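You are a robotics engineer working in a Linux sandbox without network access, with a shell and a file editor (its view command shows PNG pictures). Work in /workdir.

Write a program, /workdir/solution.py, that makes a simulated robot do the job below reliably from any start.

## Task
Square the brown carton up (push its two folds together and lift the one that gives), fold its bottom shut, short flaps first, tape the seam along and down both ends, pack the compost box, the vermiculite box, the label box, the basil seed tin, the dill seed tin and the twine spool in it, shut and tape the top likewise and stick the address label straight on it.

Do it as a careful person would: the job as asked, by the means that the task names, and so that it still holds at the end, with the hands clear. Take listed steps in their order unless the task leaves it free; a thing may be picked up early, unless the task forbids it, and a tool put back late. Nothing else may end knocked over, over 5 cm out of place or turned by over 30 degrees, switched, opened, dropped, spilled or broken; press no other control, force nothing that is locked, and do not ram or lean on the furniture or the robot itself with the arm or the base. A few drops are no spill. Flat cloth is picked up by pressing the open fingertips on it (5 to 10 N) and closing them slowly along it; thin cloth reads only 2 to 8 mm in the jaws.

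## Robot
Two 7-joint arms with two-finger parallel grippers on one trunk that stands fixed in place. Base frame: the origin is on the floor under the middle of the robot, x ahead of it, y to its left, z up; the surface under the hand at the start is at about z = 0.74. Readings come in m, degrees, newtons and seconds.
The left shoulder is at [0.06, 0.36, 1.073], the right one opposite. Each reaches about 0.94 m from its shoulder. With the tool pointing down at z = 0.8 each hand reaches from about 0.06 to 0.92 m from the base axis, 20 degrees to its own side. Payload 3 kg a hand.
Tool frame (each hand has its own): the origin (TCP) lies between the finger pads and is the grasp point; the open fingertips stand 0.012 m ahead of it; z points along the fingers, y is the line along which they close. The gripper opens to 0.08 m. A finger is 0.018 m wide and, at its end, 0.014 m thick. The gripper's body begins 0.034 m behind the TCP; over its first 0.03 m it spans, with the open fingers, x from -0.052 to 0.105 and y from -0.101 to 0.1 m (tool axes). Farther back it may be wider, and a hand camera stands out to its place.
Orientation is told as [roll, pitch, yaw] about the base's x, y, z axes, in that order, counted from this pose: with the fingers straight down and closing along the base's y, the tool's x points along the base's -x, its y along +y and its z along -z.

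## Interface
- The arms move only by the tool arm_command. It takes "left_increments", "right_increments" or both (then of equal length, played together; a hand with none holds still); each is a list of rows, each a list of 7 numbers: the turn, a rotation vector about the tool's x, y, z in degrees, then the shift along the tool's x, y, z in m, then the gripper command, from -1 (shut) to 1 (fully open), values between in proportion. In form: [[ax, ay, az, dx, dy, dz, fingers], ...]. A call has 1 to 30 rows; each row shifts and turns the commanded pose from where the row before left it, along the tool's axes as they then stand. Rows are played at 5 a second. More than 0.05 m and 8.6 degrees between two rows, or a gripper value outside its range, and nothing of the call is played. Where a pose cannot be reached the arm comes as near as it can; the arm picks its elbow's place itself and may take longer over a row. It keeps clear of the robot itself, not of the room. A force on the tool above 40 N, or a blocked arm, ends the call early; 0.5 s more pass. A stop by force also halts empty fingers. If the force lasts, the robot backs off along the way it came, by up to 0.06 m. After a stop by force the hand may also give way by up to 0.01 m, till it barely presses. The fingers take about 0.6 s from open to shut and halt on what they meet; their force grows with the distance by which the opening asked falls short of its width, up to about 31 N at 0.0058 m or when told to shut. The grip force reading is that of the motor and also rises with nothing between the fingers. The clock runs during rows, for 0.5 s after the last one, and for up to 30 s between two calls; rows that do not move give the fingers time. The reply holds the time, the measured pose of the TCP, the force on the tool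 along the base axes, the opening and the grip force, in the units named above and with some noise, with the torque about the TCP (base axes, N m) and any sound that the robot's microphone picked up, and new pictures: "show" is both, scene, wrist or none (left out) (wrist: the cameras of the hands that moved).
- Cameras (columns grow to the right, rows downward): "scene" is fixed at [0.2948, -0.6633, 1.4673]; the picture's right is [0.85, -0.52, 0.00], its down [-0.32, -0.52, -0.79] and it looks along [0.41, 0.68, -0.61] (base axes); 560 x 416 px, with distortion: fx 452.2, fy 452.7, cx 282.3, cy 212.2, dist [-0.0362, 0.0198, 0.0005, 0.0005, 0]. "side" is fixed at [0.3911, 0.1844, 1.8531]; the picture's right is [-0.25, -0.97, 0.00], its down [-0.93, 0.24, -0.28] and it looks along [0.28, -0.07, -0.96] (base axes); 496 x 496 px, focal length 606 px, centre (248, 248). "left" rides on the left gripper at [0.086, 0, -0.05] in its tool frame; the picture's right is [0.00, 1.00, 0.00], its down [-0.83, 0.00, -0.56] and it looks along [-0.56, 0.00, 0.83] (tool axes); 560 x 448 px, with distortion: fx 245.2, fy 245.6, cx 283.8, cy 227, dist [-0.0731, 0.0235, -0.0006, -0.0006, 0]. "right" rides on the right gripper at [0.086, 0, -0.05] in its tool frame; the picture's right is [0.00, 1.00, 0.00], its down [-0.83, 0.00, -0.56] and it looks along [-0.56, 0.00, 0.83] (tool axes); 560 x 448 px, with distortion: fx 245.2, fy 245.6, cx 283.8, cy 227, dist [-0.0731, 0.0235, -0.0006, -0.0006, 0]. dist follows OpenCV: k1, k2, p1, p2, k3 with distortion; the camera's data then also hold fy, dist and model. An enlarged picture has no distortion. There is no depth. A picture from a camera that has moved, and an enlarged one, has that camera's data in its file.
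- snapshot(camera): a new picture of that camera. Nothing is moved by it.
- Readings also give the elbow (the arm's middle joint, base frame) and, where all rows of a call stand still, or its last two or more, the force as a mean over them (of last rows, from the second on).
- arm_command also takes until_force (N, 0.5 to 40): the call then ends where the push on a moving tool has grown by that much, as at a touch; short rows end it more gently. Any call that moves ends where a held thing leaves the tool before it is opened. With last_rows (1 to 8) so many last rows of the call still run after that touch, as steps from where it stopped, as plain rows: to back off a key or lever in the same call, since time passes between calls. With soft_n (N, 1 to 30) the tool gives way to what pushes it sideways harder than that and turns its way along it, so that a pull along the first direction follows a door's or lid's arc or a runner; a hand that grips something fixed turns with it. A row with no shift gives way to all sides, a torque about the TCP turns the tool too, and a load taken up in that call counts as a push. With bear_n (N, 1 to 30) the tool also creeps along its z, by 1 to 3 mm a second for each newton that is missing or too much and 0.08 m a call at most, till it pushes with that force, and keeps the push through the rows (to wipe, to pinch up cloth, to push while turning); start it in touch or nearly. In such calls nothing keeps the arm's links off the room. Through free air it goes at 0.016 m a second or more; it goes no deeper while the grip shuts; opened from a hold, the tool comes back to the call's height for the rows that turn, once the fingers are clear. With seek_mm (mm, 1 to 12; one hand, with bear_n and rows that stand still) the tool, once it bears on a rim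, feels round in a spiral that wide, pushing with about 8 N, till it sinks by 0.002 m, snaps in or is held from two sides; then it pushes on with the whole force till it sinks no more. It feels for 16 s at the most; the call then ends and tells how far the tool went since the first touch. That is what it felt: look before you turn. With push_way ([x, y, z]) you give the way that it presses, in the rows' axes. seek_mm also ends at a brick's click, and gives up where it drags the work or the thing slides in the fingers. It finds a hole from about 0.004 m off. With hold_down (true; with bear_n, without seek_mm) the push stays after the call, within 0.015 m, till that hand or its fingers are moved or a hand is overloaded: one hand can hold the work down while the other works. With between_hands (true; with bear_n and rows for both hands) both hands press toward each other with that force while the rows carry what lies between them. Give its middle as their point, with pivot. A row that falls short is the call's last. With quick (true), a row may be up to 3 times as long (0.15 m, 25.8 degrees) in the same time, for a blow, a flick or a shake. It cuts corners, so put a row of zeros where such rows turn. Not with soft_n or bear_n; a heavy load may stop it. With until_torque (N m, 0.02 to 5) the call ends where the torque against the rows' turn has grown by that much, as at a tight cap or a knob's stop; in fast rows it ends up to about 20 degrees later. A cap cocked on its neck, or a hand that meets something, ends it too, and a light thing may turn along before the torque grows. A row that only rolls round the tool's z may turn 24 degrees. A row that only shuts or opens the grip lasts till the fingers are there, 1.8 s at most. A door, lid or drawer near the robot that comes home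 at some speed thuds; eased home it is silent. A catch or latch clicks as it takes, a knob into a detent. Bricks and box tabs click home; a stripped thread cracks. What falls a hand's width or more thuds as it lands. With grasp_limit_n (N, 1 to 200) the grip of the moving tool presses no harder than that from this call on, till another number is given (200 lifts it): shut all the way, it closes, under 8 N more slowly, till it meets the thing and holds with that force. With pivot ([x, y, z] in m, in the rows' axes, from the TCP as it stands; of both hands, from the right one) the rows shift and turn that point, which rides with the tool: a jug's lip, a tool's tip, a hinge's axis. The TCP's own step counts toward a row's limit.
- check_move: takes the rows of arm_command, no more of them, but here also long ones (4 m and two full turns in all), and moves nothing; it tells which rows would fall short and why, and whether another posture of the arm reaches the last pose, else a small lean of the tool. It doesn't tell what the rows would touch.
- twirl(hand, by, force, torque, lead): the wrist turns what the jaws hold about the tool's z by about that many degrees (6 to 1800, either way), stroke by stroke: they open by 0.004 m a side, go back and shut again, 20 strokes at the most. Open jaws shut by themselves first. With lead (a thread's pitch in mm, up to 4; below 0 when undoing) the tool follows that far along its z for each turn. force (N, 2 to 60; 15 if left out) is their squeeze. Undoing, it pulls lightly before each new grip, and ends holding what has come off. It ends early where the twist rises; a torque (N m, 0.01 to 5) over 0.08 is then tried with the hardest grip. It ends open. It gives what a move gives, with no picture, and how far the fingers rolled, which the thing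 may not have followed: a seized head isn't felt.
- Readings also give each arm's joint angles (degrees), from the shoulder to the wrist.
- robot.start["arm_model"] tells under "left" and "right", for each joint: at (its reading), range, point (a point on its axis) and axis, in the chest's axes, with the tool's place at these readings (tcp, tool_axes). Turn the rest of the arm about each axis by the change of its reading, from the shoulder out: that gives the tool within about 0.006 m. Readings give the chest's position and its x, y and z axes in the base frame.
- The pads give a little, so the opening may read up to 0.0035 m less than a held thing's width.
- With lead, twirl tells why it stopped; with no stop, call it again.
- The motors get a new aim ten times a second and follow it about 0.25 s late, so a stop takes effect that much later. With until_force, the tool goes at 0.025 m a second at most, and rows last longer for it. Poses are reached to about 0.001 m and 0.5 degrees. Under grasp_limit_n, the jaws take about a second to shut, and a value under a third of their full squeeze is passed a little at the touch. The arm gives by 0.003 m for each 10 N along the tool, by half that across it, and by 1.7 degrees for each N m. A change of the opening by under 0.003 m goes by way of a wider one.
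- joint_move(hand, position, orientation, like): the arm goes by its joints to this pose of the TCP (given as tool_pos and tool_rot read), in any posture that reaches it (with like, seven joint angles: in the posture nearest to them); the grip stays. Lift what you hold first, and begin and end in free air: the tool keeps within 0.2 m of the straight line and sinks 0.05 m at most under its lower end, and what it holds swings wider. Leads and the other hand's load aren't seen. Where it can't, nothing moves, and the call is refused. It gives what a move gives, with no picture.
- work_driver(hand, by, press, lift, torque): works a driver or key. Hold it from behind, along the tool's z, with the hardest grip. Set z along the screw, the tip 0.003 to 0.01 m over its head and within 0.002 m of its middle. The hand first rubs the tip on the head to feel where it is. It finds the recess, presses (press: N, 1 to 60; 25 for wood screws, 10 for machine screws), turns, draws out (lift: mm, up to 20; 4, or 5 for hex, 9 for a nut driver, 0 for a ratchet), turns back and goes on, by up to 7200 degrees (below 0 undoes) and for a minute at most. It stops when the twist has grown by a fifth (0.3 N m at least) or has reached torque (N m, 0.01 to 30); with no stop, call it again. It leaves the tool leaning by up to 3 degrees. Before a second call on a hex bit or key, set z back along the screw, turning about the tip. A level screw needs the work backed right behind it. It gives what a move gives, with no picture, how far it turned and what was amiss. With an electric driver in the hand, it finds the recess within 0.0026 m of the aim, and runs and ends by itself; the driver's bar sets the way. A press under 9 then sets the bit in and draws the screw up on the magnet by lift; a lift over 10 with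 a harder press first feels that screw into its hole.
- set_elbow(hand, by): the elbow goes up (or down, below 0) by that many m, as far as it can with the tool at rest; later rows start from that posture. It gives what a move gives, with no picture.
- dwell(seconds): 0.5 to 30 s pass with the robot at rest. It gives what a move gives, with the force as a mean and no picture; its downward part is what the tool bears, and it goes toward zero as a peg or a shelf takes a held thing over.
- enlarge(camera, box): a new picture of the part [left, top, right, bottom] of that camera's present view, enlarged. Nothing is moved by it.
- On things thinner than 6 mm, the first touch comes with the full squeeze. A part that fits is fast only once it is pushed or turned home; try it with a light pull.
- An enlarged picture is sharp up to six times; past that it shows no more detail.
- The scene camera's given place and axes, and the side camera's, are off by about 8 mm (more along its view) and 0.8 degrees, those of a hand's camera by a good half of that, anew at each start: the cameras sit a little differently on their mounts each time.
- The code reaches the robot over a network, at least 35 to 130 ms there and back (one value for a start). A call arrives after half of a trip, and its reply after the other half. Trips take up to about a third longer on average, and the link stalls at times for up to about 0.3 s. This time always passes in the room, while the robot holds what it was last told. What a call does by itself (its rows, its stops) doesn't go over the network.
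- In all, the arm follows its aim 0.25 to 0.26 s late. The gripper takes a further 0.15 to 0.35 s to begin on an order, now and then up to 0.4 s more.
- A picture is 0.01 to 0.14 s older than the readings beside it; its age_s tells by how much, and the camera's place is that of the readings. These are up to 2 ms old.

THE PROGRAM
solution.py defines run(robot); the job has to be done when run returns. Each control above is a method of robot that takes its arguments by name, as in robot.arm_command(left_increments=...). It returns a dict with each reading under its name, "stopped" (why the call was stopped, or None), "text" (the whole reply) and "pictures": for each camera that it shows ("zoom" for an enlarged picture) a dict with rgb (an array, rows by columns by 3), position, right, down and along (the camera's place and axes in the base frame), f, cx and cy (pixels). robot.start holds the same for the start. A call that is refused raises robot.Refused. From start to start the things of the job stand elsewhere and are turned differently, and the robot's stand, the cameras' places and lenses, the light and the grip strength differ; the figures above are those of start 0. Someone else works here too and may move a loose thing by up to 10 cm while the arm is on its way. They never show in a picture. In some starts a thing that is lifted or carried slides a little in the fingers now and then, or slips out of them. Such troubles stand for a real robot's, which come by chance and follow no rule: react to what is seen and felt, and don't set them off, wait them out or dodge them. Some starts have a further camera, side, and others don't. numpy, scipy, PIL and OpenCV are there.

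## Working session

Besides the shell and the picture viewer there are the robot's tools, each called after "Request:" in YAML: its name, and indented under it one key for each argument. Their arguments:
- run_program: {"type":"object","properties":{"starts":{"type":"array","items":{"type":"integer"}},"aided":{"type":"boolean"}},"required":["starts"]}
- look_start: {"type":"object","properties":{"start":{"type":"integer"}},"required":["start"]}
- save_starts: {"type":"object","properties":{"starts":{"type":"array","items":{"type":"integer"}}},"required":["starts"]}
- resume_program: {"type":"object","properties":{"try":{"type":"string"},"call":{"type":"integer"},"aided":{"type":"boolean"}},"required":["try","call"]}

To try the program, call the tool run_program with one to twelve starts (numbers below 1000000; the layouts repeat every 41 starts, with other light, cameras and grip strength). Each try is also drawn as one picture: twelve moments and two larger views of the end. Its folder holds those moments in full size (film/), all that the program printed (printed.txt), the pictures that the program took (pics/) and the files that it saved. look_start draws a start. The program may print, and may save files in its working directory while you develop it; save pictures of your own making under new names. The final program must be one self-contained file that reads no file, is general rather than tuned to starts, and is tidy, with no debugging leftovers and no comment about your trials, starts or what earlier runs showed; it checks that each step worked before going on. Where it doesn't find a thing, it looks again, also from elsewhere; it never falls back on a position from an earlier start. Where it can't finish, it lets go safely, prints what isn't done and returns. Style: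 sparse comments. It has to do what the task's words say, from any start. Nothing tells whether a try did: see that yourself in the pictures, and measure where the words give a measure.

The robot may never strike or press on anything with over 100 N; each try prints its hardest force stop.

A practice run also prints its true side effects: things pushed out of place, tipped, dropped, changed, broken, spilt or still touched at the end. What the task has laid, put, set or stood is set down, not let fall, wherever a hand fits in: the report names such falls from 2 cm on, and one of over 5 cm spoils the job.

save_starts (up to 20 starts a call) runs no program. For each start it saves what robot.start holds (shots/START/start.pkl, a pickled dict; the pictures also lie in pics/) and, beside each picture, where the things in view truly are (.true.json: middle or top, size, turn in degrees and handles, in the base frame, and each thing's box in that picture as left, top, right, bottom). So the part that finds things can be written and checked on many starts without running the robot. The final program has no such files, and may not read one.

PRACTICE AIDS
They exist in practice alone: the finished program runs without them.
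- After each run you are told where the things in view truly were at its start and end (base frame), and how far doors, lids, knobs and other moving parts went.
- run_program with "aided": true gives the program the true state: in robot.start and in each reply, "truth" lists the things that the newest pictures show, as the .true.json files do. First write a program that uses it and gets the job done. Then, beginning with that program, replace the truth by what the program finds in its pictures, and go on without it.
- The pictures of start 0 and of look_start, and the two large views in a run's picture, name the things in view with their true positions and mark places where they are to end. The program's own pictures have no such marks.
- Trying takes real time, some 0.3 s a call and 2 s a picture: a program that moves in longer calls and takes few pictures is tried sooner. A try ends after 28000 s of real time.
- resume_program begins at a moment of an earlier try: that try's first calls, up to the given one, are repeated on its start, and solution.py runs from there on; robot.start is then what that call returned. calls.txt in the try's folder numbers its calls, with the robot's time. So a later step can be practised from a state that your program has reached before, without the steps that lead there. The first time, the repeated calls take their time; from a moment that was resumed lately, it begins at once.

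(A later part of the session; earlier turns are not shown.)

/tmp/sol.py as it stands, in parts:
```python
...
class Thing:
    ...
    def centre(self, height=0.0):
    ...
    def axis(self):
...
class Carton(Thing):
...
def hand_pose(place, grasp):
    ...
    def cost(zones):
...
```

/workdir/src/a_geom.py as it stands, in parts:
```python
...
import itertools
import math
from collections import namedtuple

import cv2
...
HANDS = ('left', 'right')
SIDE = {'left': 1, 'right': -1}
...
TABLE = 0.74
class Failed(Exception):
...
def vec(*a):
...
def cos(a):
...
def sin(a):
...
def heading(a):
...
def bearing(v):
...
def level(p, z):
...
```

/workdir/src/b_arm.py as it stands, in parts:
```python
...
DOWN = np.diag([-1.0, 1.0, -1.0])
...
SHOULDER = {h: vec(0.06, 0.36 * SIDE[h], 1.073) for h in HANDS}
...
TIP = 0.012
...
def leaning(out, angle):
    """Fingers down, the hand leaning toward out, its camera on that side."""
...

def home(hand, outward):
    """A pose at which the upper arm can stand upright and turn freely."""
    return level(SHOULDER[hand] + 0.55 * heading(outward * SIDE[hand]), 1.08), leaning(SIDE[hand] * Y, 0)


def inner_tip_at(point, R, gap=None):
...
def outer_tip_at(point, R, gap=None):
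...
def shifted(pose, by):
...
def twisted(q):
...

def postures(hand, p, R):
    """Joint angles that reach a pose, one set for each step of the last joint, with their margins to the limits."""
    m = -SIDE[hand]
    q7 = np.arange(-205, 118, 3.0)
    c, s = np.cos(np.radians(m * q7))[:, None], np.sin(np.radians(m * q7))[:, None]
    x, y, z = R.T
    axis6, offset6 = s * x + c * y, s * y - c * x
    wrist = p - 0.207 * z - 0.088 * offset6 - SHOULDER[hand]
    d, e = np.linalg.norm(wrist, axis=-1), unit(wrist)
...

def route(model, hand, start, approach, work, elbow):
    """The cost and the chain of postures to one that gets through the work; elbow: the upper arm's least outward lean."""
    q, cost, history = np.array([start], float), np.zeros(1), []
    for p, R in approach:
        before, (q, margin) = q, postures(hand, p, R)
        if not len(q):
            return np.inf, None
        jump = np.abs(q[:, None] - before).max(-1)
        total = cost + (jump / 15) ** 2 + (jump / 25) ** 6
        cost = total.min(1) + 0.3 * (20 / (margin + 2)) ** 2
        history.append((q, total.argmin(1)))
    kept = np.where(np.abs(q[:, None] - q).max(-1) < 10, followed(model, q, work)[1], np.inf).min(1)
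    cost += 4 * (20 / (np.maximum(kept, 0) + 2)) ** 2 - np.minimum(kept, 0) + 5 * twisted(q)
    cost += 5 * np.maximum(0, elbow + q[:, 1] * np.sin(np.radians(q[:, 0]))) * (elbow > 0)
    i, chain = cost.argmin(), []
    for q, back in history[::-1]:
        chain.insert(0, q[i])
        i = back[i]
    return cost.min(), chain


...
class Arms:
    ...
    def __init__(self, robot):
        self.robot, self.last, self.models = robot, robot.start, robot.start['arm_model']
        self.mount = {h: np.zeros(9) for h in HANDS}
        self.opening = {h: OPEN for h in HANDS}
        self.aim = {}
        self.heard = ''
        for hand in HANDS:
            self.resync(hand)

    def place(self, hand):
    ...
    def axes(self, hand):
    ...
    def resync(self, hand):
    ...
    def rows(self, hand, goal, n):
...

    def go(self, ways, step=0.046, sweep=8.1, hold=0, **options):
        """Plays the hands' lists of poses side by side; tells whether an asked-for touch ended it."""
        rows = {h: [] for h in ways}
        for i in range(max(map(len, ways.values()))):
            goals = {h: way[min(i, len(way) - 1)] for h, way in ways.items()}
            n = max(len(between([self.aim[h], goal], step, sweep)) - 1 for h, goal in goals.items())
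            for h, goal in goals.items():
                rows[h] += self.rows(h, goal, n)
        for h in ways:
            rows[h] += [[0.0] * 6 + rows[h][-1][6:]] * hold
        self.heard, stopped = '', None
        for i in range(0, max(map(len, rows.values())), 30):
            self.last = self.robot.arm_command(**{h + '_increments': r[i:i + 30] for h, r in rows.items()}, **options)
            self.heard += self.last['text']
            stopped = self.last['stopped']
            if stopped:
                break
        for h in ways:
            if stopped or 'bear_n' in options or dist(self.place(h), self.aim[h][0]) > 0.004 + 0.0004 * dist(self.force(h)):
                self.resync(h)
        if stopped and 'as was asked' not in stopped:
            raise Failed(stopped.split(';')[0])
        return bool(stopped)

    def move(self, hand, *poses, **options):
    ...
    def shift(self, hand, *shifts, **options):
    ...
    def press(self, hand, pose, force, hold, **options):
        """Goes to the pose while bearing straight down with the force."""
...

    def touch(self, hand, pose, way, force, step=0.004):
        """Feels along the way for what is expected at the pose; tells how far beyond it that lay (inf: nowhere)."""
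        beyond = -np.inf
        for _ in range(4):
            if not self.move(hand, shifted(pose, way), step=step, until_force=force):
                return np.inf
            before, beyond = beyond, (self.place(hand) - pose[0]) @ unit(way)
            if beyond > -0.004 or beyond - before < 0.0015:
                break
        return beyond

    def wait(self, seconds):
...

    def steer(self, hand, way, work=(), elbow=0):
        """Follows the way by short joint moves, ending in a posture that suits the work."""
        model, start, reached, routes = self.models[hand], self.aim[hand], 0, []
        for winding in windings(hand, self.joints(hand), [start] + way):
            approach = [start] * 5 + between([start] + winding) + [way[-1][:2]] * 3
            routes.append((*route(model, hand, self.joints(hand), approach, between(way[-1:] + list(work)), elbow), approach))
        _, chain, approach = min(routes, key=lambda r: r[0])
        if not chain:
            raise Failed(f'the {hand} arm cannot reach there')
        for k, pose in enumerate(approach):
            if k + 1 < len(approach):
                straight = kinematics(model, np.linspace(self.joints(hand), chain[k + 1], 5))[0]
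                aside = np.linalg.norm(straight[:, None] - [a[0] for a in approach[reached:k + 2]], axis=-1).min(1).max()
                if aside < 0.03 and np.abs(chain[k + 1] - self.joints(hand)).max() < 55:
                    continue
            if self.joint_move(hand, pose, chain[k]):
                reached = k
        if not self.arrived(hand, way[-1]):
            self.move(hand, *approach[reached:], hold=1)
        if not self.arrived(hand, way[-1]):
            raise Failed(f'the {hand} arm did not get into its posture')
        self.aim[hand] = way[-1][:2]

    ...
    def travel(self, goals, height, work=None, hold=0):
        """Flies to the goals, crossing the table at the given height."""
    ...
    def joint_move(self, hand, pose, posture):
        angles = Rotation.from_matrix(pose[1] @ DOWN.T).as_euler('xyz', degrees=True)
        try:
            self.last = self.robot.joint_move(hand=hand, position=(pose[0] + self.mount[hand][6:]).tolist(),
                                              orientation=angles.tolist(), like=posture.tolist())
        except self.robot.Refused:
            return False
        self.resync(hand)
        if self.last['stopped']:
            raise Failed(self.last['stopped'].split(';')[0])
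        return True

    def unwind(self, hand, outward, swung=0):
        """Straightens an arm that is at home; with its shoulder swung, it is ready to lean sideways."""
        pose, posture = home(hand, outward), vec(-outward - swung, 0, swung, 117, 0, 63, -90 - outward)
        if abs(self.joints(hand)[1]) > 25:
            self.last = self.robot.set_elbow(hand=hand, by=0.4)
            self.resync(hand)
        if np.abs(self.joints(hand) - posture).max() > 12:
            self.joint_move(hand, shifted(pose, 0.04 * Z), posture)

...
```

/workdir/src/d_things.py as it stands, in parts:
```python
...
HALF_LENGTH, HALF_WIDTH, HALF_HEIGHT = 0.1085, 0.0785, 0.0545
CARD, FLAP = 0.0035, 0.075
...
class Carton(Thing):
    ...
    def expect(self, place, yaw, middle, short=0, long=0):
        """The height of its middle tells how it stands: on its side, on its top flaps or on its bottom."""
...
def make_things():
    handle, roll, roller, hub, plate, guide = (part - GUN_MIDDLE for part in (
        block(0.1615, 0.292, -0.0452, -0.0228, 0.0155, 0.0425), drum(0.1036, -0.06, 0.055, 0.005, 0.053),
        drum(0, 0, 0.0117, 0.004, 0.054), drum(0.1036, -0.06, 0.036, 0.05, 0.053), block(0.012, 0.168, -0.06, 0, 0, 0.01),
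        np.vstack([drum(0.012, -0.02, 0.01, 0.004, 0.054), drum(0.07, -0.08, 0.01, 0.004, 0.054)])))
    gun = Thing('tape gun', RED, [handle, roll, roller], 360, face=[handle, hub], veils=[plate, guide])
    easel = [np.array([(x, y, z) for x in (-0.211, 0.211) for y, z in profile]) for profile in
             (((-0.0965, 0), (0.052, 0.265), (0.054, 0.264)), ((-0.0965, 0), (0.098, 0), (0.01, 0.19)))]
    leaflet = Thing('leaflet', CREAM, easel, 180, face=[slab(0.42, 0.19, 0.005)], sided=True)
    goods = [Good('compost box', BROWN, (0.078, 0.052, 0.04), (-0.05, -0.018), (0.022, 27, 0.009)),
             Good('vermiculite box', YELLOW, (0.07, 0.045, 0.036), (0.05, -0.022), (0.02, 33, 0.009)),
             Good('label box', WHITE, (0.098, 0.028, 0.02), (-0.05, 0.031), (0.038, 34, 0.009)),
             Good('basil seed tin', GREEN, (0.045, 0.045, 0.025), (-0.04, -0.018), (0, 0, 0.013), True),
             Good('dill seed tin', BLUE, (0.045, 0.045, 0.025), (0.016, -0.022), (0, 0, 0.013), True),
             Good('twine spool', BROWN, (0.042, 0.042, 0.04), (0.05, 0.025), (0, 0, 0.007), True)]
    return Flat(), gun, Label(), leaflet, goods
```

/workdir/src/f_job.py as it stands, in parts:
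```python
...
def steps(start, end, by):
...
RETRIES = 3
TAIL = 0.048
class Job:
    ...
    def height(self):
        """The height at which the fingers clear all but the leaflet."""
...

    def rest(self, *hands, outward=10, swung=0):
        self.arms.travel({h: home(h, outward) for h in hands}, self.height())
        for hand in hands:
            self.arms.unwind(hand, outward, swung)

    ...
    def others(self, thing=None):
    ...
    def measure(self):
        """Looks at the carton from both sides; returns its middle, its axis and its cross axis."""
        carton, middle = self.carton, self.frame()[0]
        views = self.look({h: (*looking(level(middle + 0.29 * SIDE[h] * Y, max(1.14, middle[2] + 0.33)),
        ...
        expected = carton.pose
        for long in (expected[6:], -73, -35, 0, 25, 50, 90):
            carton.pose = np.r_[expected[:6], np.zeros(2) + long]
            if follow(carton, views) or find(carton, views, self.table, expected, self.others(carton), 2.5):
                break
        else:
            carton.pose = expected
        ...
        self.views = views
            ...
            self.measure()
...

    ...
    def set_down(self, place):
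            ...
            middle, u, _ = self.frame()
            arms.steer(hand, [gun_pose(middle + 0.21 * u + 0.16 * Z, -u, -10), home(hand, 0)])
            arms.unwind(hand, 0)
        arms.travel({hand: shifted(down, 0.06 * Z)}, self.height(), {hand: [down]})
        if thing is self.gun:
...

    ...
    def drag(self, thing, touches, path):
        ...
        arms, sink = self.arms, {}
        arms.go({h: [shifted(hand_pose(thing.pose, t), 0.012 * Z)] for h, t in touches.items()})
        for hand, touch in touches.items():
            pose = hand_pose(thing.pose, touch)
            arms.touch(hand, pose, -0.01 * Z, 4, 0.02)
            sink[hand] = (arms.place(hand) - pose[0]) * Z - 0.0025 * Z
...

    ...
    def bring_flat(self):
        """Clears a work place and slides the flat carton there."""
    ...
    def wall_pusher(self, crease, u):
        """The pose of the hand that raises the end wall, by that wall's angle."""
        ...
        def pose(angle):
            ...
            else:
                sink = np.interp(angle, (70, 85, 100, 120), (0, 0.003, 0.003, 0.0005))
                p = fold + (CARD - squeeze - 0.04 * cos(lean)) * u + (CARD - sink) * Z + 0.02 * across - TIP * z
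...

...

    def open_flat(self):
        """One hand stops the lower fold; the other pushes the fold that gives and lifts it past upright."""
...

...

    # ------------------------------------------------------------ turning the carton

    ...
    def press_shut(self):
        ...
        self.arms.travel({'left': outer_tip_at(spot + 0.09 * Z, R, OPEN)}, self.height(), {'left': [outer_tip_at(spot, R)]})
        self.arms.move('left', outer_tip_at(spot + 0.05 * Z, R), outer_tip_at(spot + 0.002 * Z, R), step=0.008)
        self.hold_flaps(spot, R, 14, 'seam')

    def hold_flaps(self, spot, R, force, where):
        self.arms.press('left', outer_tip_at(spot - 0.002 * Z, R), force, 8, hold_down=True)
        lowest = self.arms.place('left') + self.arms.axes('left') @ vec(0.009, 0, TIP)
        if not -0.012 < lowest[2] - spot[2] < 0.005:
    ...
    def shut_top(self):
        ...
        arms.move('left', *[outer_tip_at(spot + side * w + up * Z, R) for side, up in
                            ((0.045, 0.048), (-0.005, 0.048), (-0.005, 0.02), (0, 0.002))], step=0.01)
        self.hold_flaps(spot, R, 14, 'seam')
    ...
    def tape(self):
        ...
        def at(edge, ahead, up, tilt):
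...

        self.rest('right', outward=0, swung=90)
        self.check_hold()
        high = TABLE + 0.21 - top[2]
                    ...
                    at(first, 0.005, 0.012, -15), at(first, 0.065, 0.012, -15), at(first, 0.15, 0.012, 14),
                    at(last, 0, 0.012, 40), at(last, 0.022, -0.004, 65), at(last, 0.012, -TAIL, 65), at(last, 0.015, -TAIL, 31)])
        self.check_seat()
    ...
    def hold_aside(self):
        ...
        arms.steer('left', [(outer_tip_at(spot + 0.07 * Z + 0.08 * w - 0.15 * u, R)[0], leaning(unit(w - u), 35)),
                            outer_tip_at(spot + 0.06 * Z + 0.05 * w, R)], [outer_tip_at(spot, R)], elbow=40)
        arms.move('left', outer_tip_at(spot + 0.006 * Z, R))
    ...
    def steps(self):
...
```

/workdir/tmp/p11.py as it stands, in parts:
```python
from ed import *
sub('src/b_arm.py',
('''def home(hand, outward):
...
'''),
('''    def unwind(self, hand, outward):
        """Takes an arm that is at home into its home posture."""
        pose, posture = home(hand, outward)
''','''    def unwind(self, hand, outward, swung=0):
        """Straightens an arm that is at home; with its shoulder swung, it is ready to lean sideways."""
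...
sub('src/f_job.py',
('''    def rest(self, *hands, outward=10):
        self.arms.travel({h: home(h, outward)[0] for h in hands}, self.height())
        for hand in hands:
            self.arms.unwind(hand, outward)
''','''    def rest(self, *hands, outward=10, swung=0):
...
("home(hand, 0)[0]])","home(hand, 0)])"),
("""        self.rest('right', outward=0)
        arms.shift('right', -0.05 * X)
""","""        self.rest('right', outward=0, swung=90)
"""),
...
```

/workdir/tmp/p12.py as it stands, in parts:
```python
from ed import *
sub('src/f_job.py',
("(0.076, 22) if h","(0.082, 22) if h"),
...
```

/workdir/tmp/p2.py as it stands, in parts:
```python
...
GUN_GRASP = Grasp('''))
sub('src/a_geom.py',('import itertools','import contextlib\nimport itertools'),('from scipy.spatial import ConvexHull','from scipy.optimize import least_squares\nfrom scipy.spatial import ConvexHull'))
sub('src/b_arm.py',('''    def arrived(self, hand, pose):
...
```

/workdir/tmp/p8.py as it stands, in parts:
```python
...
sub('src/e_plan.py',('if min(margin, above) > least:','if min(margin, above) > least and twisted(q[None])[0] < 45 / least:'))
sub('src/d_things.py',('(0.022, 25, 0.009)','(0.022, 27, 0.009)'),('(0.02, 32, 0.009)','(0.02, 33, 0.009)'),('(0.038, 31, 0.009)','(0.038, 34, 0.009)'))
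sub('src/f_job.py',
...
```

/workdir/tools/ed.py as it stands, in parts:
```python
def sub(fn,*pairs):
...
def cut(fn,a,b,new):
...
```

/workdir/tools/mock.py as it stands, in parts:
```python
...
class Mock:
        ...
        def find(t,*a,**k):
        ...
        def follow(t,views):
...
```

View /workdir/tmp/a.png

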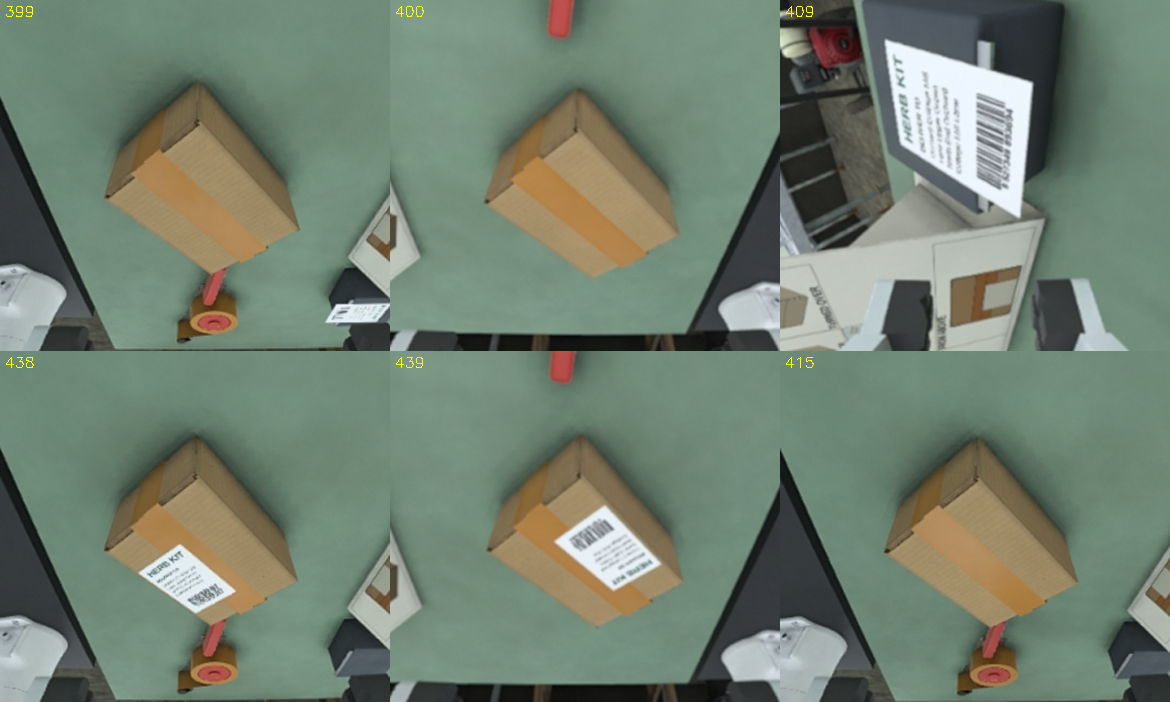

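```bash
cd /workdir; for r in 051_start13 051_start2 051_start25 050_start0 050_start7; do echo $r; grep -A3 "open_flat:14[0-9]* .*|l.*|r" runs/$r/log.txt | grep -v '^      !\|^--' | tail -6 | head -3 | sed 's/attempt:18..>//; s/ q\[[^]]*\]//g' | cut -c1-170;  grep "overbend" runs/$r/log.txt | head -1 | sed 's/attempt:18..>//; s/ q\[[^]]*\]//g' | cut -c1-170; grep -m1 "follow carton" runs/$r/log.txt | cut -c1-170; done; grep -m2 REFUSED runs/051_start25/log.txt | cut -c80-330;  grep -B1 -A9 "tape:1684>rest:1104" runs/051_start25/log.txt | grep -v REFUSED | cut -c1-8,60-200 | head -30
```

```text
051_start13
65 99.7 square_up:1456>open_flat:1446 |l [0.416,0.043,0.855] F[-1.5,5.0,2.4] g0.041 |r [0.574,-0.242,0.756] F[1.4,-3.7,-2.1] g0.060
66 102.2 square_up:1456>open_flat:1446 |l [0.441,-0.0,0.891] F[-3.1,2.0,2.4] g0.041 |r [0.575,-0.243,0.756] F[3.4,-2.9,-0.9] g0.060
67 106.0 square_up:1456>open_flat:1446 |l [0.474,-0.062,0.906] F[0.4,3.2,6.7] g0.042 |r [0.582,-0.258,0.757] F[0.4,-2.3,-1.4] g0.060
71 116.2 square_up:1456>open_flat:1450>overbend:1471 |l [0.522,-0.149,0.87] F[1.0,-0.8,3.4] g0.040
    follow carton True [0.5132, -0.1336, 118.5427, 2.2676, 0.0, 0.0, 0.0, 0.0] [0.96, 0.89] err(mm,deg) [0.2, 0.4] -0.5 tilt 0 age 0 bbf=0 btf=0 bw=93 ltf=0 lw=87 rbf=0 r
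051_start2
62 107.7 square_up:1456>open_flat:1446 |l [0.441,0.056,0.855] F[-1.6,7.1,3.7] g0.041 |r [0.517,-0.259,0.755] F[1.0,-7.7,-2.0] g0.060
63 110.3 square_up:1456>open_flat:1446 |l [0.453,0.009,0.892] F[-1.7,3.1,4.0] g0.041 |r [0.517,-0.259,0.756] F[0.5,-3.1,-1.1] g0.060
64 114.1 square_up:1456>open_flat:1446 |l [0.47,-0.061,0.908] F[-0.5,1.3,11.2] g0.040 |r [0.521,-0.276,0.756] F[0.3,0.0,0.1] g0.060
68 124.9 square_up:1456>open_flat:1450>overbend:1471 |l [0.493,-0.157,0.87] F[0.1,0.1,2.8] g0.040
    follow carton True [0.4863, -0.1378, 104.0951, 2.631, 0.0, 0.0, 0.0, 0.0] [0.95, 0.9] err(mm,deg) [0.3, 0.2] 0.1 tilt 0 age 0 bbf=0 btf=0 bw=93 ltf=0 lw=87 rbf=0 rw=8
051_start25
65 105.7 square_up:1456>open_flat:1446 |l [0.474,0.124,0.755] F[0.6,4.1,-1.4] g0.059 |r [0.478,-0.2,0.856] F[-0.3,-4.4,1.4] g0.041
66 108.3 square_up:1456>open_flat:1446 |l [0.474,0.125,0.756] F[1.0,3.4,-1.6] g0.059 |r [0.478,-0.15,0.892] F[-0.1,-3.9,1.4] g0.040
67 112.1 square_up:1456>open_flat:1446 |l [0.474,0.142,0.756] F[0.6,-0.3,0.0] g0.060 |r [0.478,-0.079,0.908] F[1.0,-2.1,8.5] g0.040
71 123.6 square_up:1456>open_flat:1450>overbend:1471 |r [0.478,0.021,0.871] F[0.3,2.0,3.0] g0.040
    follow carton True [0.4759, 0.0028, -89.278, 3.4475, 0.0, 0.0, 0.0, 0.0] [0.97, 0.94] err(mm,deg) [1.9, -0.2] 0.7 tilt 0 age 22 bbf=0 btf=0 bw=93 fbf=0 ftf=0 lbf=0 lt
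050_start0
52 77.3 square_up:1443>open_flat:1433 |l [0.429,0.123,0.755] F[-1.5,5.6,-1.0] g0.060 |r [0.509,-0.191,0.856] F[0.7,-6.0,2.5] g0.041
53 79.9 square_up:1443>open_flat:1433 |l [0.429,0.123,0.756] F[-2.2,3.9,-0.3] g0.060 |r [0.497,-0.143,0.892] F[1.1,-4.0,5.9] g0.041
54 83.8 square_up:1443>open_flat:1433 |l [0.424,0.14,0.757] F[-0.1,0.9,-0.2] g0.060 |r [0.479,-0.075,0.908] F[-1.5,-1.6,11.8] g0.040
59 96.4 square_up:1443>open_flat:1437>overbend:1458 |r [0.454,0.021,0.868] F[-0.9,0.8,2.9] g0.040
    follow carton True [0.459, 0.0007, -75.6319, 0.8419, 0.0, 0.0, 0.0, 0.0] [0.91, 0.83] err(mm,deg) [1.0, 0.7] 0.4 tilt 0 age 0 bbf=0 btf=0 bw=91 ltf=0 lw=89 rbf=0 rw=8
050_start7
78 127.8 square_up:1443>open_flat:1433 |l [0.382,0.108,0.754] F[-1.0,3.3,-2.1] g0.060 |r [0.538,-0.177,0.856] F[1.9,-3.8,0.1] g0.041
79 130.3 square_up:1443>open_flat:1433 |l [0.382,0.109,0.756] F[-0.9,2.6,-2.0] g0.060 |r [0.514,-0.134,0.892] F[0.2,-2.2,1.4] g0.041
80 134.1 square_up:1443>open_flat:1433 |l [0.374,0.125,0.757] F[-0.2,0.2,0.7] g0.060 |r [0.481,-0.072,0.907] F[-2.6,-3.0,11.9] g0.040
83 142.2 square_up:1443>open_flat:1437>overbend:1458 |r [0.432,0.015,0.869] F[-0.3,1.2,3.2] g0.040
    follow carton True [0.4417, -0.0018, -61.664, 2.1414, 0.0, 0.0, 0.0, 0.0] [0.94, 0.93] err(mm,deg) [-1.3, 0.2] 0.3 tilt 0 age 0 bbf=0 btf=0 bw=92 lbf=0 ltf=0 lw=88 rb
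07 joint_move it found no way there; nothing moved
07 joint_move it found no way there; nothing moved
126 243. [0.418,-0.472,0.845] F[-0.1,-0.1,-4.5] g0.022 q[-11,1,-10,159,-85,17,-54]
127 246.st:1104>travel:402 |r [0.606,-0.36,1.081] F[-0.1,0.2,-4.9] g0.022 q[10,-1,-10,118,0,63,-90]
128 250.er:363>joint_move:407 |r [0.61,-0.361,1.081] F[0.0,-0.7,-3.8] g0.022 q[10,0,-10,117,0,63,-90]
129 253.er:363>joint_move:407 |r [0.609,-0.36,1.081] F[0.6,0.2,-3.6] g0.022 q[89,-4,-88,117,-4,63,-87]
130 255.er:363>joint_move:407 |r [0.605,-0.301,1.113] F[-0.8,0.3,-4.4] g0.022 q[76,-37,-70,135,-28,33,-35]
131 257.er:363>joint_move:407 |r [0.6,-0.255,1.138] F[0.4,-0.8,-4.3] g0.022 q[86,-56,-79,140,-69,14,18]
132 258.er:363>joint_move:407 |r [0.604,-0.246,1.099] F[0.0,-0.6,-4.2] g0.022 q[93,-67,-91,137,-92,6,46]
133 atteat:1261 PIC right
    hub 
134 261.ll:1674 |r [0.622,-0.275,0.976] F[-0.2,-0.1,-3.1] g0.022 q[95,-87,-107,135,-79,4,26]
--
326 680. [0.418,-0.468,0.842] F[0.6,-0.4,-4.5] g0.022 q[-13,1,-7,159,-84,17,-54]
327 683.st:1104>travel:402 |r [0.611,-0.362,1.082] F[0.2,0.4,-4.3] g0.022 q[9,0,-9,116,0,64,-90]
328 687.er:363>joint_move:407 |r [0.61,-0.361,1.081] F[-0.6,0.7,-4.6] g0.022 q[9,0,-9,117,0,63,-90]
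329 690.er:363>joint_move:407 |r [0.61,-0.36,1.081] F[0.8,-0.4,-4.0] g0.022 q[9,0,-9,117,0,63,-90]
330 693.er:363>joint_move:407 |r [0.61,-0.361,1.08] F[-0.2,-0.5,-4.0] g0.022 q[9,0,-9,117,0,63,-90]
331 696.er:363>joint_move:407 |r [0.61,-0.36,1.081] F[1.0,0.0,-4.1] g0.022 q[9,0,-9,117,0,63,-90]
332 699.er:363>joint_move:407 |r [0.61,-0.361,1.081] F[0.7,0.0,-4.3] g0.022 q[9,0,-9,117,0,63,-90]
333 702.er:363>joint_move:407 |r [0.61,-0.361,1.08] F[0.3,0.1,-3.7] g0.022 q[9,0,-9,117,0,63,-90]
334 704.er:363>joint_move:407 |r [0.609,-0.334,1.094] F[-0.5,0.5,-4.4] g0.022 q[-43,-8,42,124,18,53,-88]
335 705.er:363>joint_move:407 |r [0.608,-0.329,1.097] F[-0.8,-0.6,-4.1] g0.022 q[-62,-13,60,125,29,53,-92]
```

```bash
cd /workdir; sed -n 126,133p runs/051_start25/calls.txt | cut -c1-250; for r in 051_start13 051_start2 051_start25; do echo $r; grep "tape:168[47]\|tape:1695>meet\|tape:169[0-9]>meet\|tape:171[0-9]>meet" runs/$r/log.txt | grep -v PIC | sed -E 's/^([0-9]+) .*\|r (\[[^]]*\]).* q(.*)/\1 \2 \3/; s/ *REFUSED.*/REF/' | tr '\n' ';' | sed 's/, /,/g'; echo; done
```

```text
126 243.9 s arm_command
127 246.7 s arm_command
128 250.2 s joint_move
129 253.3 s joint_move
130 255.3 s joint_move
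131 257.4 s joint_move
132 258.9 s joint_move
133 259.0 s snapshot
051_start13
127 [0.61,-0.361,1.083] [7,0,-7,117,0,63,-90];128 [0.61,-0.359,1.12] [-104,5,106,113,-5,69,-86];129 [0.609,-0.295,1.134] [-100,42,110,131,-32,39,-33];130 [0.608,-0.241,1.144] [-91,56,99,139,-64,10,16];131 [0.612,-0.236,1.098] [-72,30,68,128,-93,-29,66];132 [0.613,-0.236,1.099] [-77,45,80,121,-129,-17,96];135 [0.621,-0.248,0.975] [-62,57,58,114,-125,-28,95] ;157 [0.295,0.182,1.022] [-57,-16,137,127,-87,61,70] ;334 [0.611,-0.358,1.083] [6,0,-6,117,0,63,-90];REF;335 [0.61,-0.36,1.08] [6,0,-6,117,0,63,-90];336 [0.61,-0.36,1.081] [6,0,-6,117,0,63,-90];337 [0.61,-0.36,1.08] [6,0,-6,117,0,63,-90];338 [0.61,-0.359,1.081] [6,0,-6,117,0,63,-90];339 [0.61,-0.36,1.08] [6,0,-6,117,0,63,-90];340 [0.61,-0.36,1.081] [6,0,-6,117,0,63,-90];341 [0.611,-0.324,1.097] [-42,-8,42,124,22,52,-88];342 [0.611,-0.319,1.1] [-61,-13,59,125,32,53,-92];REF;343 [0.61,-0.307,1.105] [-100,31,108,129,-20,43,-50];344 [0.61,-0.243,1.135] [-91,57,100,138,-55,18,1];345 [0.616,-0.225,1.099] [-83,71,89,136,-77,8,27];346 [0.615,-0.225,1.099] [-67,30,65,124,-99,-31,72];347 [0.615,-0.224,1.099] [-72,41,74,120,-119,-23,87];350 [0.623,-0.234,0.903] [-55,66,51,109,-123,-30,85] ;373 [0.275,0.177,0.947] [28,34,61,131,-115,94,74] ;374 [0.275,0.177,0.947] [28,34,60,131,-115,94,74] ;
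051_start2
128 [0.609,-0.359,1.082] [5,0,-5,117,0,63,-90];REF;129 [0.609,-0.359,1.081] [22,0,-22,118,0,63,-90];130 [0.609,-0.359,1.081] [76,-1,-76,118,-1,63,-89];131 [0.605,-0.294,1.116] [76,-36,-69,136,-25,30,-34];132 [0.602,-0.25,1.14] [86,-52,-81,141,-64,6,17];133 [0.606,-0.246,1.098] [99,-39,-102,131,-97,-20,65];134 [0.606,-0.245,1.099] [99,-46,-98,127,-117,-15,83];137 [0.614,-0.256,0.975] [106,-70,-113,124,-118,-14,77] ;159 [0.305,0.185,1.022] [127,17,-49,128,-93,58,74] ;331 [0.609,-0.36,1.079] [6,0,-6,117,0,63,-90];REF;332 [0.61,-0.36,1.08] [6,0,-6,117,0,63,-90];333 [0.61,-0.36,1.08] [6,0,-6,117,0,63,-90];334 [0.61,-0.36,1.08] [6,0,-6,117,0,63,-90];335 [0.61,-0.36,1.08] [6,0,-6,117,0,63,-90];336 [0.61,-0.36,1.08] [6,0,-6,117,0,63,-90];337 [0.61,-0.36,1.08] [6,0,-6,117,0,63,-90];338 [0.61,-0.331,1.093] [-42,-7,41,124,18,53,-88];339 [0.61,-0.326,1.096] [-69,-16,66,124,32,55,-94];REF;REF;REF;REF;340 [0.609,-0.296,1.11] [-99,38,108,132,-28,39,-38];341 [0.609,-0.239,1.137] [-90,57,99,138,-63,14,11];342 [0.612,-0.224,1.122] [-84,65,92,136,-83,7,34];343 [0.614,-0.228,1.099] [-75,42,77,122,-118,-19,85];344 [0.614,-0.228,1.099] [-75,44,78,121,-123,-18,90];347 [0.622,-0.238,0.904] [-66,78,60,115,-128,-17,79] ;370 [0.286,0.184,0.946] [20,42,66,132,-125,99,71] ;
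051_start25
127 [0.606,-0.36,1.081] [10,-1,-10,118,0,63,-90];REF;128 [0.61,-0.361,1.081] [10,0,-10,117,0,63,-90];129 [0.609,-0.36,1.081] [89,-4,-88,117,-4,63,-87];130 [0.605,-0.301,1.113] [76,-37,-70,135,-28,33,-35];131 [0.6,-0.255,1.138] [86,-56,-79,140,-69,14,18];132 [0.604,-0.246,1.099] [93,-67,-91,137,-92,6,46];135 [0.613,-0.26,0.975] [98,-81,-109,135,-84,-2,35] ;157 [0.309,0.186,1.021] [136,22,-59,128,-89,53,74] ;327 [0.611,-0.362,1.082] [9,0,-9,116,0,64,-90];REF;328 [0.61,-0.361,1.081] [9,0,-9,117,0,63,-90];329 [0.61,-0.36,1.081] [9,0,-9,117,0,63,-90];330 [0.61,-0.361,1.08] [9,0,-9,117,0,63,-90];331 [0.61,-0.36,1.081] [9,0,-9,117,0,63,-90];332 [0.61,-0.361,1.081] [9,0,-9,117,0,63,-90];333 [0.61,-0.361,1.08] [9,0,-9,117,0,63,-90];334 [0.609,-0.334,1.094] [-43,-8,42,124,18,53,-88];335 [0.608,-0.329,1.097] [-62,-13,60,125,29,53,-92];REF;REF;REF;REF;REF;REF;REF;REF;REF;REF;336 [0.604,-0.272,1.126] [-97,51,105,138,-49,24,-8];337 [0.604,-0.238,1.122] [-88,63,92,137,-87,6,40];338 [0.606,-0.241,1.099] [-81,44,80,128,-112,-16,78];341 [0.616,-0.256,0.905] [-71,78,60,120,-119,-16,69] ;364 [0.297,0.185,0.95] [19,45,68,130,-125,102,70] ;
```

```bash
cd /workdir; for r in 051_start13 051_start2 051_start25; do echo $r; grep "pack_one:178[6-9]" runs/$r/log.txt | grep -v PIC | sed -E 's/^([0-9]+) .*pack_one:([0-9]+).*\|([lr]) \[[^,]*,[^,]*,([^]]*)\] F\[[^,]*,[^,]*,([^]]*)\] g([0-9.]+).*/\2\3 \4 F\5 g\6/' | tr '\n' ';'; echo; done; sed -n 1785,1790p /tmp/sol.py
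```

```text
051_start13
1786l 0.814 F0.6 g0.051;1786l 0.814 F0.1 g0.051;1788l 0.814 F0.9 g0.058;1786r 0.812 F1.3 g0.044;1788r 0.812 F1.7 g0.051;1786l 0.815 F1.1 g0.027;1786l 0.815 F1.1 g0.027;1788l 0.815 F0.5 g0.034;1786l 0.811 F2.3 g0.043;1788l 0.811 F2.7 g0.050;1786l 0.81 F1.8 g0.043;1788l 0.811 F1.9 g0.051;1786l 0.811 F1.3 g0.041;1788l 0.811 F2.5 g0.048;
051_start2
1786l 0.812 F1.6 g0.051;1788l 0.813 F1.0 g0.058;1786l 0.811 F1.5 g0.041;1788l 0.811 F3.6 g0.052;1786l 0.812 F1.8 g0.026;1788l 0.813 F1.0 g0.034;1786l 0.811 F1.5 g0.043;1788l 0.811 F1.7 g0.051;1786l 0.811 F2.1 g0.043;1788l 0.811 F2.1 g0.051;1786l 0.811 F2.6 g0.041;1788l 0.811 F2.3 g0.048;
051_start25
1786l 0.81 F0.9 g0.051;1788l 0.81 F3.0 g0.057;1786l 0.811 F1.9 g0.042;1788l 0.811 F2.7 g0.051;1786l 0.815 F1.0 g0.026;1786l 0.815 F1.1 g0.026;1788l 0.815 F0.8 g0.033;1786l 0.813 F1.6 g0.043;1786l 0.813 F1.4 g0.043;1788l 0.813 F0.3 g0.051;1786l 0.81 F1.8 g0.043;1788l 0.811 F2.1 g0.051;1786l 0.811 F0.5 g0.041;1788l 0.811 F0.0 g0.048;
        arms.move(hand, (level(spot, rim), R), step=0.03)
        arms.touch(hand, (level(spot, rim - 0.037), R), -0.008 * Z, 4)
        self.check_hold()
        arms.grip(hand, grasp.width + 0.006)
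        self.packed.append(good)
        self.held = None
```

```bash
cd /workdir; cat runs/*/log.txt | grep -a "^      ! " | sed -E 's/[0-9]+(\.[0-9]+)?/N/g; s/(left|right)/H/g' | sort | uniq -c | sort -rn | cut -c1-290 | head -24
```

```text
    246       ! ["stopped in row N (H hand): the force on the tool changed by as much as was asked; the commanded pose now lies on the row's line, as far along as the tool got"]
    118       ! ['heard: rip']
     99       ! ['heard: rip, rip']
     46       ! ['H hand out of reach, approached as far as the arm can: row N']
     37       ! ['H hand out of reach, approached as far as the arm can: row N (row N: joint N, N at its end (N is at the shoulder); short by N m and N degrees)']
     29       ! ['heard: snap']
     12       ! ['H hand out of reach, approached as far as the arm can: row N (row N: the arm would meet the other arm; short by N m and N degrees)']
     12       ! ['H hand out of reach, approached as far as the arm can: row N (row N: joint N at its end (N is at the shoulder); short by N m and N degrees)']
     10       ! ['stopped in row N (H hand): the force on the tool passed its limit at N N (the readings are from after the stop); the commanded pose is now the measured one']
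      9       ! ['heard: rip', "stopped in row N (H hand): the force on the tool changed by as much as was asked; the commanded pose now lies on the row's line, as far along as the tool got"]
      6       ! ['H hand out of reach, approached as far as the arm can: row N (row N: joint N, N at its end (N is at the shoulder); short by N m and N degrees)', 'heard: rip']
      4       ! ['heard: rip, snap, rip']
      3       ! ['stopped in row N (H hand): the force on the tool passed its limit at N N (the readings are from after the stop) (hand on the other arm); the commanded pose is now the measured one']
      3       ! ["H hand out of reach, approached as far as the arm can: row N (row N: the arm would meet the robot's body; short by N m and N degrees)"]
      2       ! ['stopped in row N (H hand): the held thing H the tool; the commanded pose is now the measured one']
      2       ! ['stopped in row N (H hand): the arm was blocked (hand on something outside); the commanded pose is now the measured one']
      2       ! ['heard: snap, rip, rip']
      2       ! ['heard: snap, rip']
      2       ! ['H hand out of reach, approached as far as the arm can: row N (row N: joint N, N at its end (N is at the shoulder); short by N m and N degrees)', 'the H forearm leant on something, up to N N']
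      1       ! ['the H forearm leant on something, up to N N', 'stopped in row N (H hand): the arm was blocked; the commanded pose is now the measured one']
      1       ! ['the H forearm leant on something, up to N N', 'heard: rip, rip']
      1       ! ['the H forearm leant on something, up to N N', 'heard: rip', "stopped in row N (H hand): the arm was blocked (forearm on the robot's body); the commanded pose is now the measured one"]
      1       ! ['stopped in row N (H hand): the arm was blocked (arm near the other arm); the commanded pose is now the measured one']
      1       ! ['heard: thud', 'stopped in row N (H hand): the held thing H the tool; the commanded pose is now the measured one']
```

```bash
cd /workdir; cat > tmp/p13.py <<'E'
from ed import *
sub('src/a_geom.py',("import math\n","import math\nimport re\n"))
sub('src/b_arm.py',
('''def route(model, hand, start, approach, work, elbow):
    """The cost and the chain of postures to one that gets through the work; elbow: the upper arm's least outward lean."""''',
'''def route(model, hand, start, approach, work, bias):
    """The cost and the chain of postures to one that gets through the work; the bias adds to the last posture's cost."""'''),
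("""    cost += 4 * (20 / (np.maximum(kept, 0) + 2)) ** 2 - np.minimum(kept, 0) + 5 * twisted(q)
    cost += 5 * np.maximum(0, elbow + q[:, 1] * np.sin(np.radians(q[:, 0]))) * (elbow > 0)
""","""    cost += 4 * (20 / (np.maximum(kept, 0) + 2)) ** 2 - np.minimum(kept, 0) + 5 * bias(q)
"""),
("def steer(self, hand, way, work=(), elbow=0):","def steer(self, hand, way, work=(), bias=twisted):"),
("list(work)), elbow)","list(work)), bias)"),
("""def postures(hand, p, R):""",'''def elbow_out(q):
    return twisted(q) + np.maximum(0, 40 + q[:, 1] * np.sin(np.radians(q[:, 0])))


def wrist_over(q):
    return ((q[:, 4] + 120) / 8) ** 2


def postures(hand, p, R):'''),
('''def home(hand, outward):
    """A pose at which the upper arm can stand upright and turn freely."""
    return level(SHOULDER[hand] + 0.55 * heading(outward * SIDE[hand]), 1.08), leaning(SIDE[hand] * Y, 0)
''','''def home(hand, outward=10, reach=0.55):
    """At the usual reach, the upper arm can stand upright there and turn freely."""
    return level(SHOULDER[hand] + reach * heading(outward * SIDE[hand]), 1.08), leaning(SIDE[hand] * Y, 0)
'''),
('''    def unwind(self, hand, outward, swung=0):
        """Straightens an arm that is at home; with its shoulder swung, it is ready to lean sideways."""
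        pose, posture = home(hand, outward), vec(-outward - swung, 0, swung, 117, 0, 63, -90 - outward)
''','''    def unwind(self, hand, outward):
        """Straightens an arm that is at home."""
        pose, posture = home(hand, outward), vec(-outward, 0, 0, 117, 0, 63, -90 - outward)
'''),
("        self.aim = {}\n","        self.aim, self.bearing = {}, {}\n"),
("def go(self, ways, step=0.046, sweep=8.1, hold=0, **options):","def go(self, ways, step=0.046, sweep=8.1, hold=0, jolts=1, **options):"),
("        rows = {h: [] for h in ways}\n","        rows, legs = {h: [] for h in ways}, []\n"),
("""                rows[h] += self.rows(h, goal, n)
        for h in ways:
""","""                rows[h] += self.rows(h, goal, n)
            legs += [i] * n
        for h in ways:
            self.bearing.pop(h, None)
"""),
("""        if stopped and 'as was asked' not in stopped:
            raise Failed(stopped.split(';')[0])
        return bool(stopped)
""","""        jolt = bool(stopped) and 'passed its limit' in stopped
        if not stopped or 'as was asked' in stopped or jolt and 'until_force' in options:
            return bool(stopped)
        if not (jolt and jolts):
            raise Failed(stopped.split(';')[0])
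        for h, force in list(self.bearing.items()):
            self.resync(h)
            self.bear_down(h, force)
        row = re.search(r'row (\\d+)', stopped)
        leg = legs[min(i + (int(row[1]) if row else 30), len(legs)) - 1]
        return self.go({h: way[min(leg, len(way) - 1):] for h, way in ways.items()}, step, sweep, hold, jolts - 1, **options)
"""),
('''    def touch(self, hand, pose, way, force, step=0.004):''','''    def bear_down(self, hand, force):
        """Leaves the hand pushing down until it is moved again."""
        self.press(hand, self.aim[hand], force, 8, hold_down=True)
        self.bearing[hand] = force

    def touch(self, hand, pose, way, force, step=0.003):'''),
("""        angles = Rotation.from_matrix(pose[1] @ DOWN.T)""","""        self.bearing.pop(hand, None)
        angles = Rotation.from_matrix(pose[1] @ DOWN.T)"""),
)
sub('src/d_things.py',("(0.038, 34, 0.009)","(0.041, 28, 0.008)"))
sub('src/f_job.py',
("def rest(self, *hands, outward=10, swung=0):","def rest(self, *hands, outward=10):"),
("self.arms.unwind(hand, outward, swung)","self.arms.unwind(hand, outward)"),
("""        self.rest('right', outward=0, swung=90)
""","""        self.rest('right', outward=0)
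        arms.move('right', home('right', 0, 0.68))
"""),
("at(last, 0.015, -TAIL, 31)])","at(last, 0.015, -TAIL, 31)],\n                   wrist_over)"),
("[outer_tip_at(spot, R)], elbow=40)","[outer_tip_at(spot, R)], elbow_out)"),
("""home(hand, 0)])
            arms.unwind(hand, 0)
""","""home(hand, 0, 0.68)])
"""),
("arms.touch(hand, pose, -0.01 * Z, 4, 0.02)","arms.touch(hand, pose, -0.01 * Z, 4)"),
("arms.go({h: [shifted(hand_pose(thing.pose, t), 0.012 * Z)] for h, t in touches.items()})","arms.go({h: [shifted(hand_pose(thing.pose, t), 0.009 * Z)] for h, t in touches.items()})"),
("""        self.arms.press('left', outer_tip_at(spot - 0.002 * Z, R), force, 8, hold_down=True)
""","""        self.arms.move('left', outer_tip_at(spot + 0.001 * Z, R), step=0.004)
        self.arms.bear_down('left', force)
"""),
("""outer_tip_at(spot + 0.05 * Z, R), outer_tip_at(spot + 0.002 * Z, R), step=0.008)""","""outer_tip_at(spot + 0.05 * Z, R), outer_tip_at(spot + 0.005 * Z, R), step=0.008)"""),
("(-0.005, 0.02), (0, 0.002))]","(-0.005, 0.02), (0, 0.005))]"),
("arms.touch(hand, (level(spot, rim - 0.037), R), -0.008 * Z, 4)","arms.touch(hand, (level(spot, rim - 0.037), R), -0.008 * Z, 5)"),
("sink = np.interp(angle, (70, 85, 100, 120), (0, 0.003, 0.003, 0.0005))","sink = np.interp(angle, (68, 79, 100, 120), (0, 0.005, 0.005, 0.0008))"),
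)
cut('src/f_job.py',"    def open_flat(self):","    # ------------------------------------------------------------ turning the carton",'''    def fold_hands(self, u):
        """The hand at the fold that stays down, and the one at the fold that gives."""
        return HANDS if u[1] < 0 else HANDS[::-1]

    def feel_folds(self):
        """Sets the fingertips against both folds of the flat carton; returns where the lower one is."""
        arms, c, u = self.arms, self.flat.centre(), self.flat.axis()
        still, mover = self.fold_hands(u)
        push = self.wall_pusher(c + 0.0295 * u + CARD * Z, u)
        stop = inner_tip_at(c - 0.192 * u + CARD * Z, leaning(-u, 8), 0.06)
        beside = shifted(push(2.3), 0.017 * u - 0.0005 * Z)
        arms.travel({still: shifted(stop, 0.03 * Z), mover: shifted(beside, 0.03 * Z)}, TABLE + 0.1,
                    {still: [stop, (stop[0], leaning(-u, 28))], mover: [push(a) for a in steps(3, 133, 10)]})
        arms.go({still: [shifted(stop, 0.008 * Z)], mover: [beside]}, step=0.012)
        for hand, pose, low in ((still, stop, 0.001), (mover, beside, 0.0042)):
            beyond = arms.touch(hand, shifted(pose, -low * Z), -0.005 * Z, 2.5, 0.002)
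            if abs(beyond) > 0.005:
                raise Failed('the table was not felt beside the carton')
            arms.mount[hand][8] -= beyond
            arms.resync(hand)
        arms.go({still: [stop, shifted(stop, 0.01 * u)], mover: [beside]}, step=0.004)
        if abs(arms.touch(mover, shifted(beside, -0.014 * u), -0.012 * u, 4, 0.005)) > 0.012:
            raise Failed('the fold was not felt')
        return arms.place(still) + arms.axes(still) @ vec(-0.009, 0, TIP)

    def raise_wall(self, corner, u, start, end):
        """One hand stops the lower fold; the other pushes the fold that gives and lifts it past upright."""
        arms, (still, mover) = self.arms, self.fold_hands(u)
        push = self.wall_pusher(level(corner + 0.2095 * u, TABLE + CARD), u)

        def stopping(angle):
            lean = np.interp(angle, (30, 60), (8, 28))
            z = 0.018 * sin(lean) + np.interp(angle, (20, 40), (0.001, 0.0035))
            back = np.interp(angle, (0, 30, 60, 75), (0, -0.001, 0.001, -0.001))
            if angle > 70:
                back = min(back, ((z + 0.0644) * cos(angle) - CARD) / sin(angle) - 0.0126)
            return inner_tip_at(level(corner + back * u, TABLE + z), leaning(-u, lean), 0.06)

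        angles = [start] + [a for a in (3, 5, 7, 10, 10, 10, *range(13, 65, 3), *range(66, 95, 2)) if a > start]
        ways = {still: [stopping(a) for a in angles], mover: [push(a) for a in angles]}
        if self.carton.pose is not None:
            clear = {still: shifted(ways[still][0], -0.012 * u + 0.002 * Z), mover: shifted(ways[mover][0], 0.012 * u + 0.003 * Z)}
            arms.travel({h: shifted(pose, 0.06 * Z) for h, pose in clear.items()}, self.height(), ways)
            arms.go({h: [pose] for h, pose in clear.items()}, step=0.015)
        self.carton.expect(corner + 0.1045 * u, bearing(u), HALF_WIDTH)
        arms.go(ways, step=0.012, hold=2)
        arms.shift(still, -0.01 * u + 0.01 * Z, -0.035 * u + 0.12 * Z)
        self.rest(still)
        arms.move(mover, *map(push, steps(96, end, 3)))
        arms.wait(7)
        arms.move(mover, *map(push, steps(end - 3, 90, -3)), hold=2)
        arms.shift(mover, 0.01 * Z + 0.003 * u, step=0.005)
        arms.shift(mover, 0.05 * Z + 0.04 * u)

    def square_up(self):
        if self.carton.pose is None:
            self.bring_flat()
            self.raise_wall(self.feel_folds(), self.flat.axis(), 2.3, 133)
        for extra in range(RETRIES):
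            middle, u, _ = self.measure()
            if self.carton.pose[3] < 9:
                self.front = np.cross(Z, u)
                return
            self.raise_wall(middle - 0.1045 * u, u, max(2.3, 90 - self.carton.pose[3]), 135 + 3 * extra)
        raise Failed('the carton does not stay square')

''')
sub('src/f_job.py',
("""        for long in (expected[6:], -73, -35, 0, 25, 50, 90):
            carton.pose = np.r_[expected[:6], np.zeros(2) + long]
            if follow(carton, views) or find(carton, views, self.table, expected, self.others(carton), 2.5):
""","""        if carton.middle == HALF_WIDTH:
            guesses = [np.r_[expected[:3], skew, expected[4:]] for skew in (20, 40, 55, 70, 85)]
        else:
            guesses = [np.r_[expected[:6], long, long] for long in (-73, -35, 0, 25, 50, 90)]
        for carton.pose in [expected] + guesses:
            if follow(carton, views) or find(carton, views, self.table, expected, self.others(carton), 2.5):
"""))
E
PYTHONPATH=tools python3 tmp/p13.py && tools/mall.sh 0 13 | grep -v 'wrist spin\|bring_flat\|splay';  TRACE=tape python3 tools/mock.py 0 2>&1 | cut -c1-160 | grep -A8 ' rest 11.. r' | head -24; cat tools/plan.py | head -30
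```

```text
2 done; times 895 921
seal:1674>shut_top:1665 arms close fing/body 2 (0.048, '0') 0,13
stick_label:1859 arms close w6/body 1 (0.049, '0') 0
shut_bottom:1605>fold_pair:1595 arms close w6/w7 2 (0.037, '0') 0,13
square_up:1496>raise_wall:1484 left ARM near carton 1 (-0.026, '0') 0
take:1259>approach:1248 left hand near carton 1 (0.003, '13') 13
square_up:1496>raise_wall:1484 right ARM near carton 1 (-0.026, '13') 13
       117 rest 1128 r [ 0.61 -0.36  1.08] [4, 0, -4, 117, 0, 63, -90]
       118 tape 1714 r [ 0.74 -0.36  1.08] [3, 24, -4, 85, 2, 72, -91]
       jm r [ 0.729 -0.35   1.085] [-42.  26.  50.  92. -18.  67. -73.]
       jm r [ 0.671 -0.299  1.113] [-86.  33.  95. 123. -23.  34. -40.]
       jm r [ 0.619 -0.253  1.137] [-91.  55.  98. 137. -65.  13.  14.]
       jm r [ 0.606 -0.244  1.099] [-81.  41.  79. 131. -98. -18.  65.]
       jm r [ 0.606 -0.244  1.099] [ -81.   47.   82.  125. -123.  -14.   89.]
       125 roll 1703 r [ 0.625 -0.271  0.976] [-71, 67, 65, 118, -124, -20, 87]
       126 tape 1726 r [ 0.607 -0.245  0.976] [-75, 73, 69, 124, -126, -12, 84]
--
       319 rest 1128 r [ 0.61 -0.36  1.08] [6, 0, -6, 117, 0, 63, -90]
       320 tape 1714 r [ 0.74 -0.36  1.08] [5, 24, -6, 85, 2, 72, -91]
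       jm r [ 0.734 -0.355  1.083] [-37.  28.  46.  88. -19.  70. -76.]
       jm r [ 0.671 -0.299  1.113] [-86.  33.  95. 123. -23.  34. -40.]
       jm r [ 0.619 -0.253  1.137] [-91.  55.  98. 137. -65.  13.  14.]
       jm r [ 0.606 -0.244  1.099] [-81.  41.  79. 131. -98. -18.  65.]
       jm r [ 0.606 -0.244  1.099] [ -81.   46.   82.  126. -120.  -14.   86.]
       327 roll 1703 r [ 0.625 -0.271  0.904] [-70, 78, 60, 116, -126, -17, 78]
       328 tape 1726 r [ 0.607 -0.245  0.904] [-74, 84, 63, 121, -129, -10, 76]
"""plan.py N..: top view of cached layouts"""
import sys,glob,pickle
exec(''.join(open(f).read() for f in sorted(glob.glob('/workdir/src/[a-e]_*.py'))))
S=420
def px(p): return (int((0.8-p[1])*S),int((1.15-p[0])*S))
def poly(im,P,c,t=1): cv2.polylines(im,[np.array([px(p) for p in P])],True,c,t,cv2.LINE_AA)
def top(n):
    lay,tab=pickle.load(open(f'/workdir/tmp/lays/{n}.pkl','rb')); im=np.full((int(1.15*S),int(1.6*S),3),255,np.uint8)
    f,g,l,lf,goods=make_things(); poly(im,tab,(0,160,0))
    for t in [f,g,l,lf]+goods:
        t.pose=lay[t.name]
        for b in t.bodies(): poly(im,ground(b,t.pose),(0,0,255) if t is g else (0,0,0))
        cv2.putText(im,t.name[:4],px(t.pose),0,.35,(200,0,0))
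    for h in HANDS: cv2.circle(im,px(SHOULDER[h]),int(.08*S),(0,0,0)); cv2.circle(im,px(SHOULDER[h]),int(.86*S),(200,200,200))
    poly(im,ground(STAND_ZONE,STANDS[0]),(255,120,0)); cv2.putText(im,str(n),(5,20),0,.7,(0,0,0)); return im
if __name__=='__main__':
    ims=[top(n) for n in sys.argv[1:]]; ims+=[ims[0]*0+255]*(len(ims)%2)
    cv2.imwrite('/workdir/tmp/a.png',np.vstack([np.hstack(ims[i:i+2]) for i in range(0,len(ims),2)]))
```

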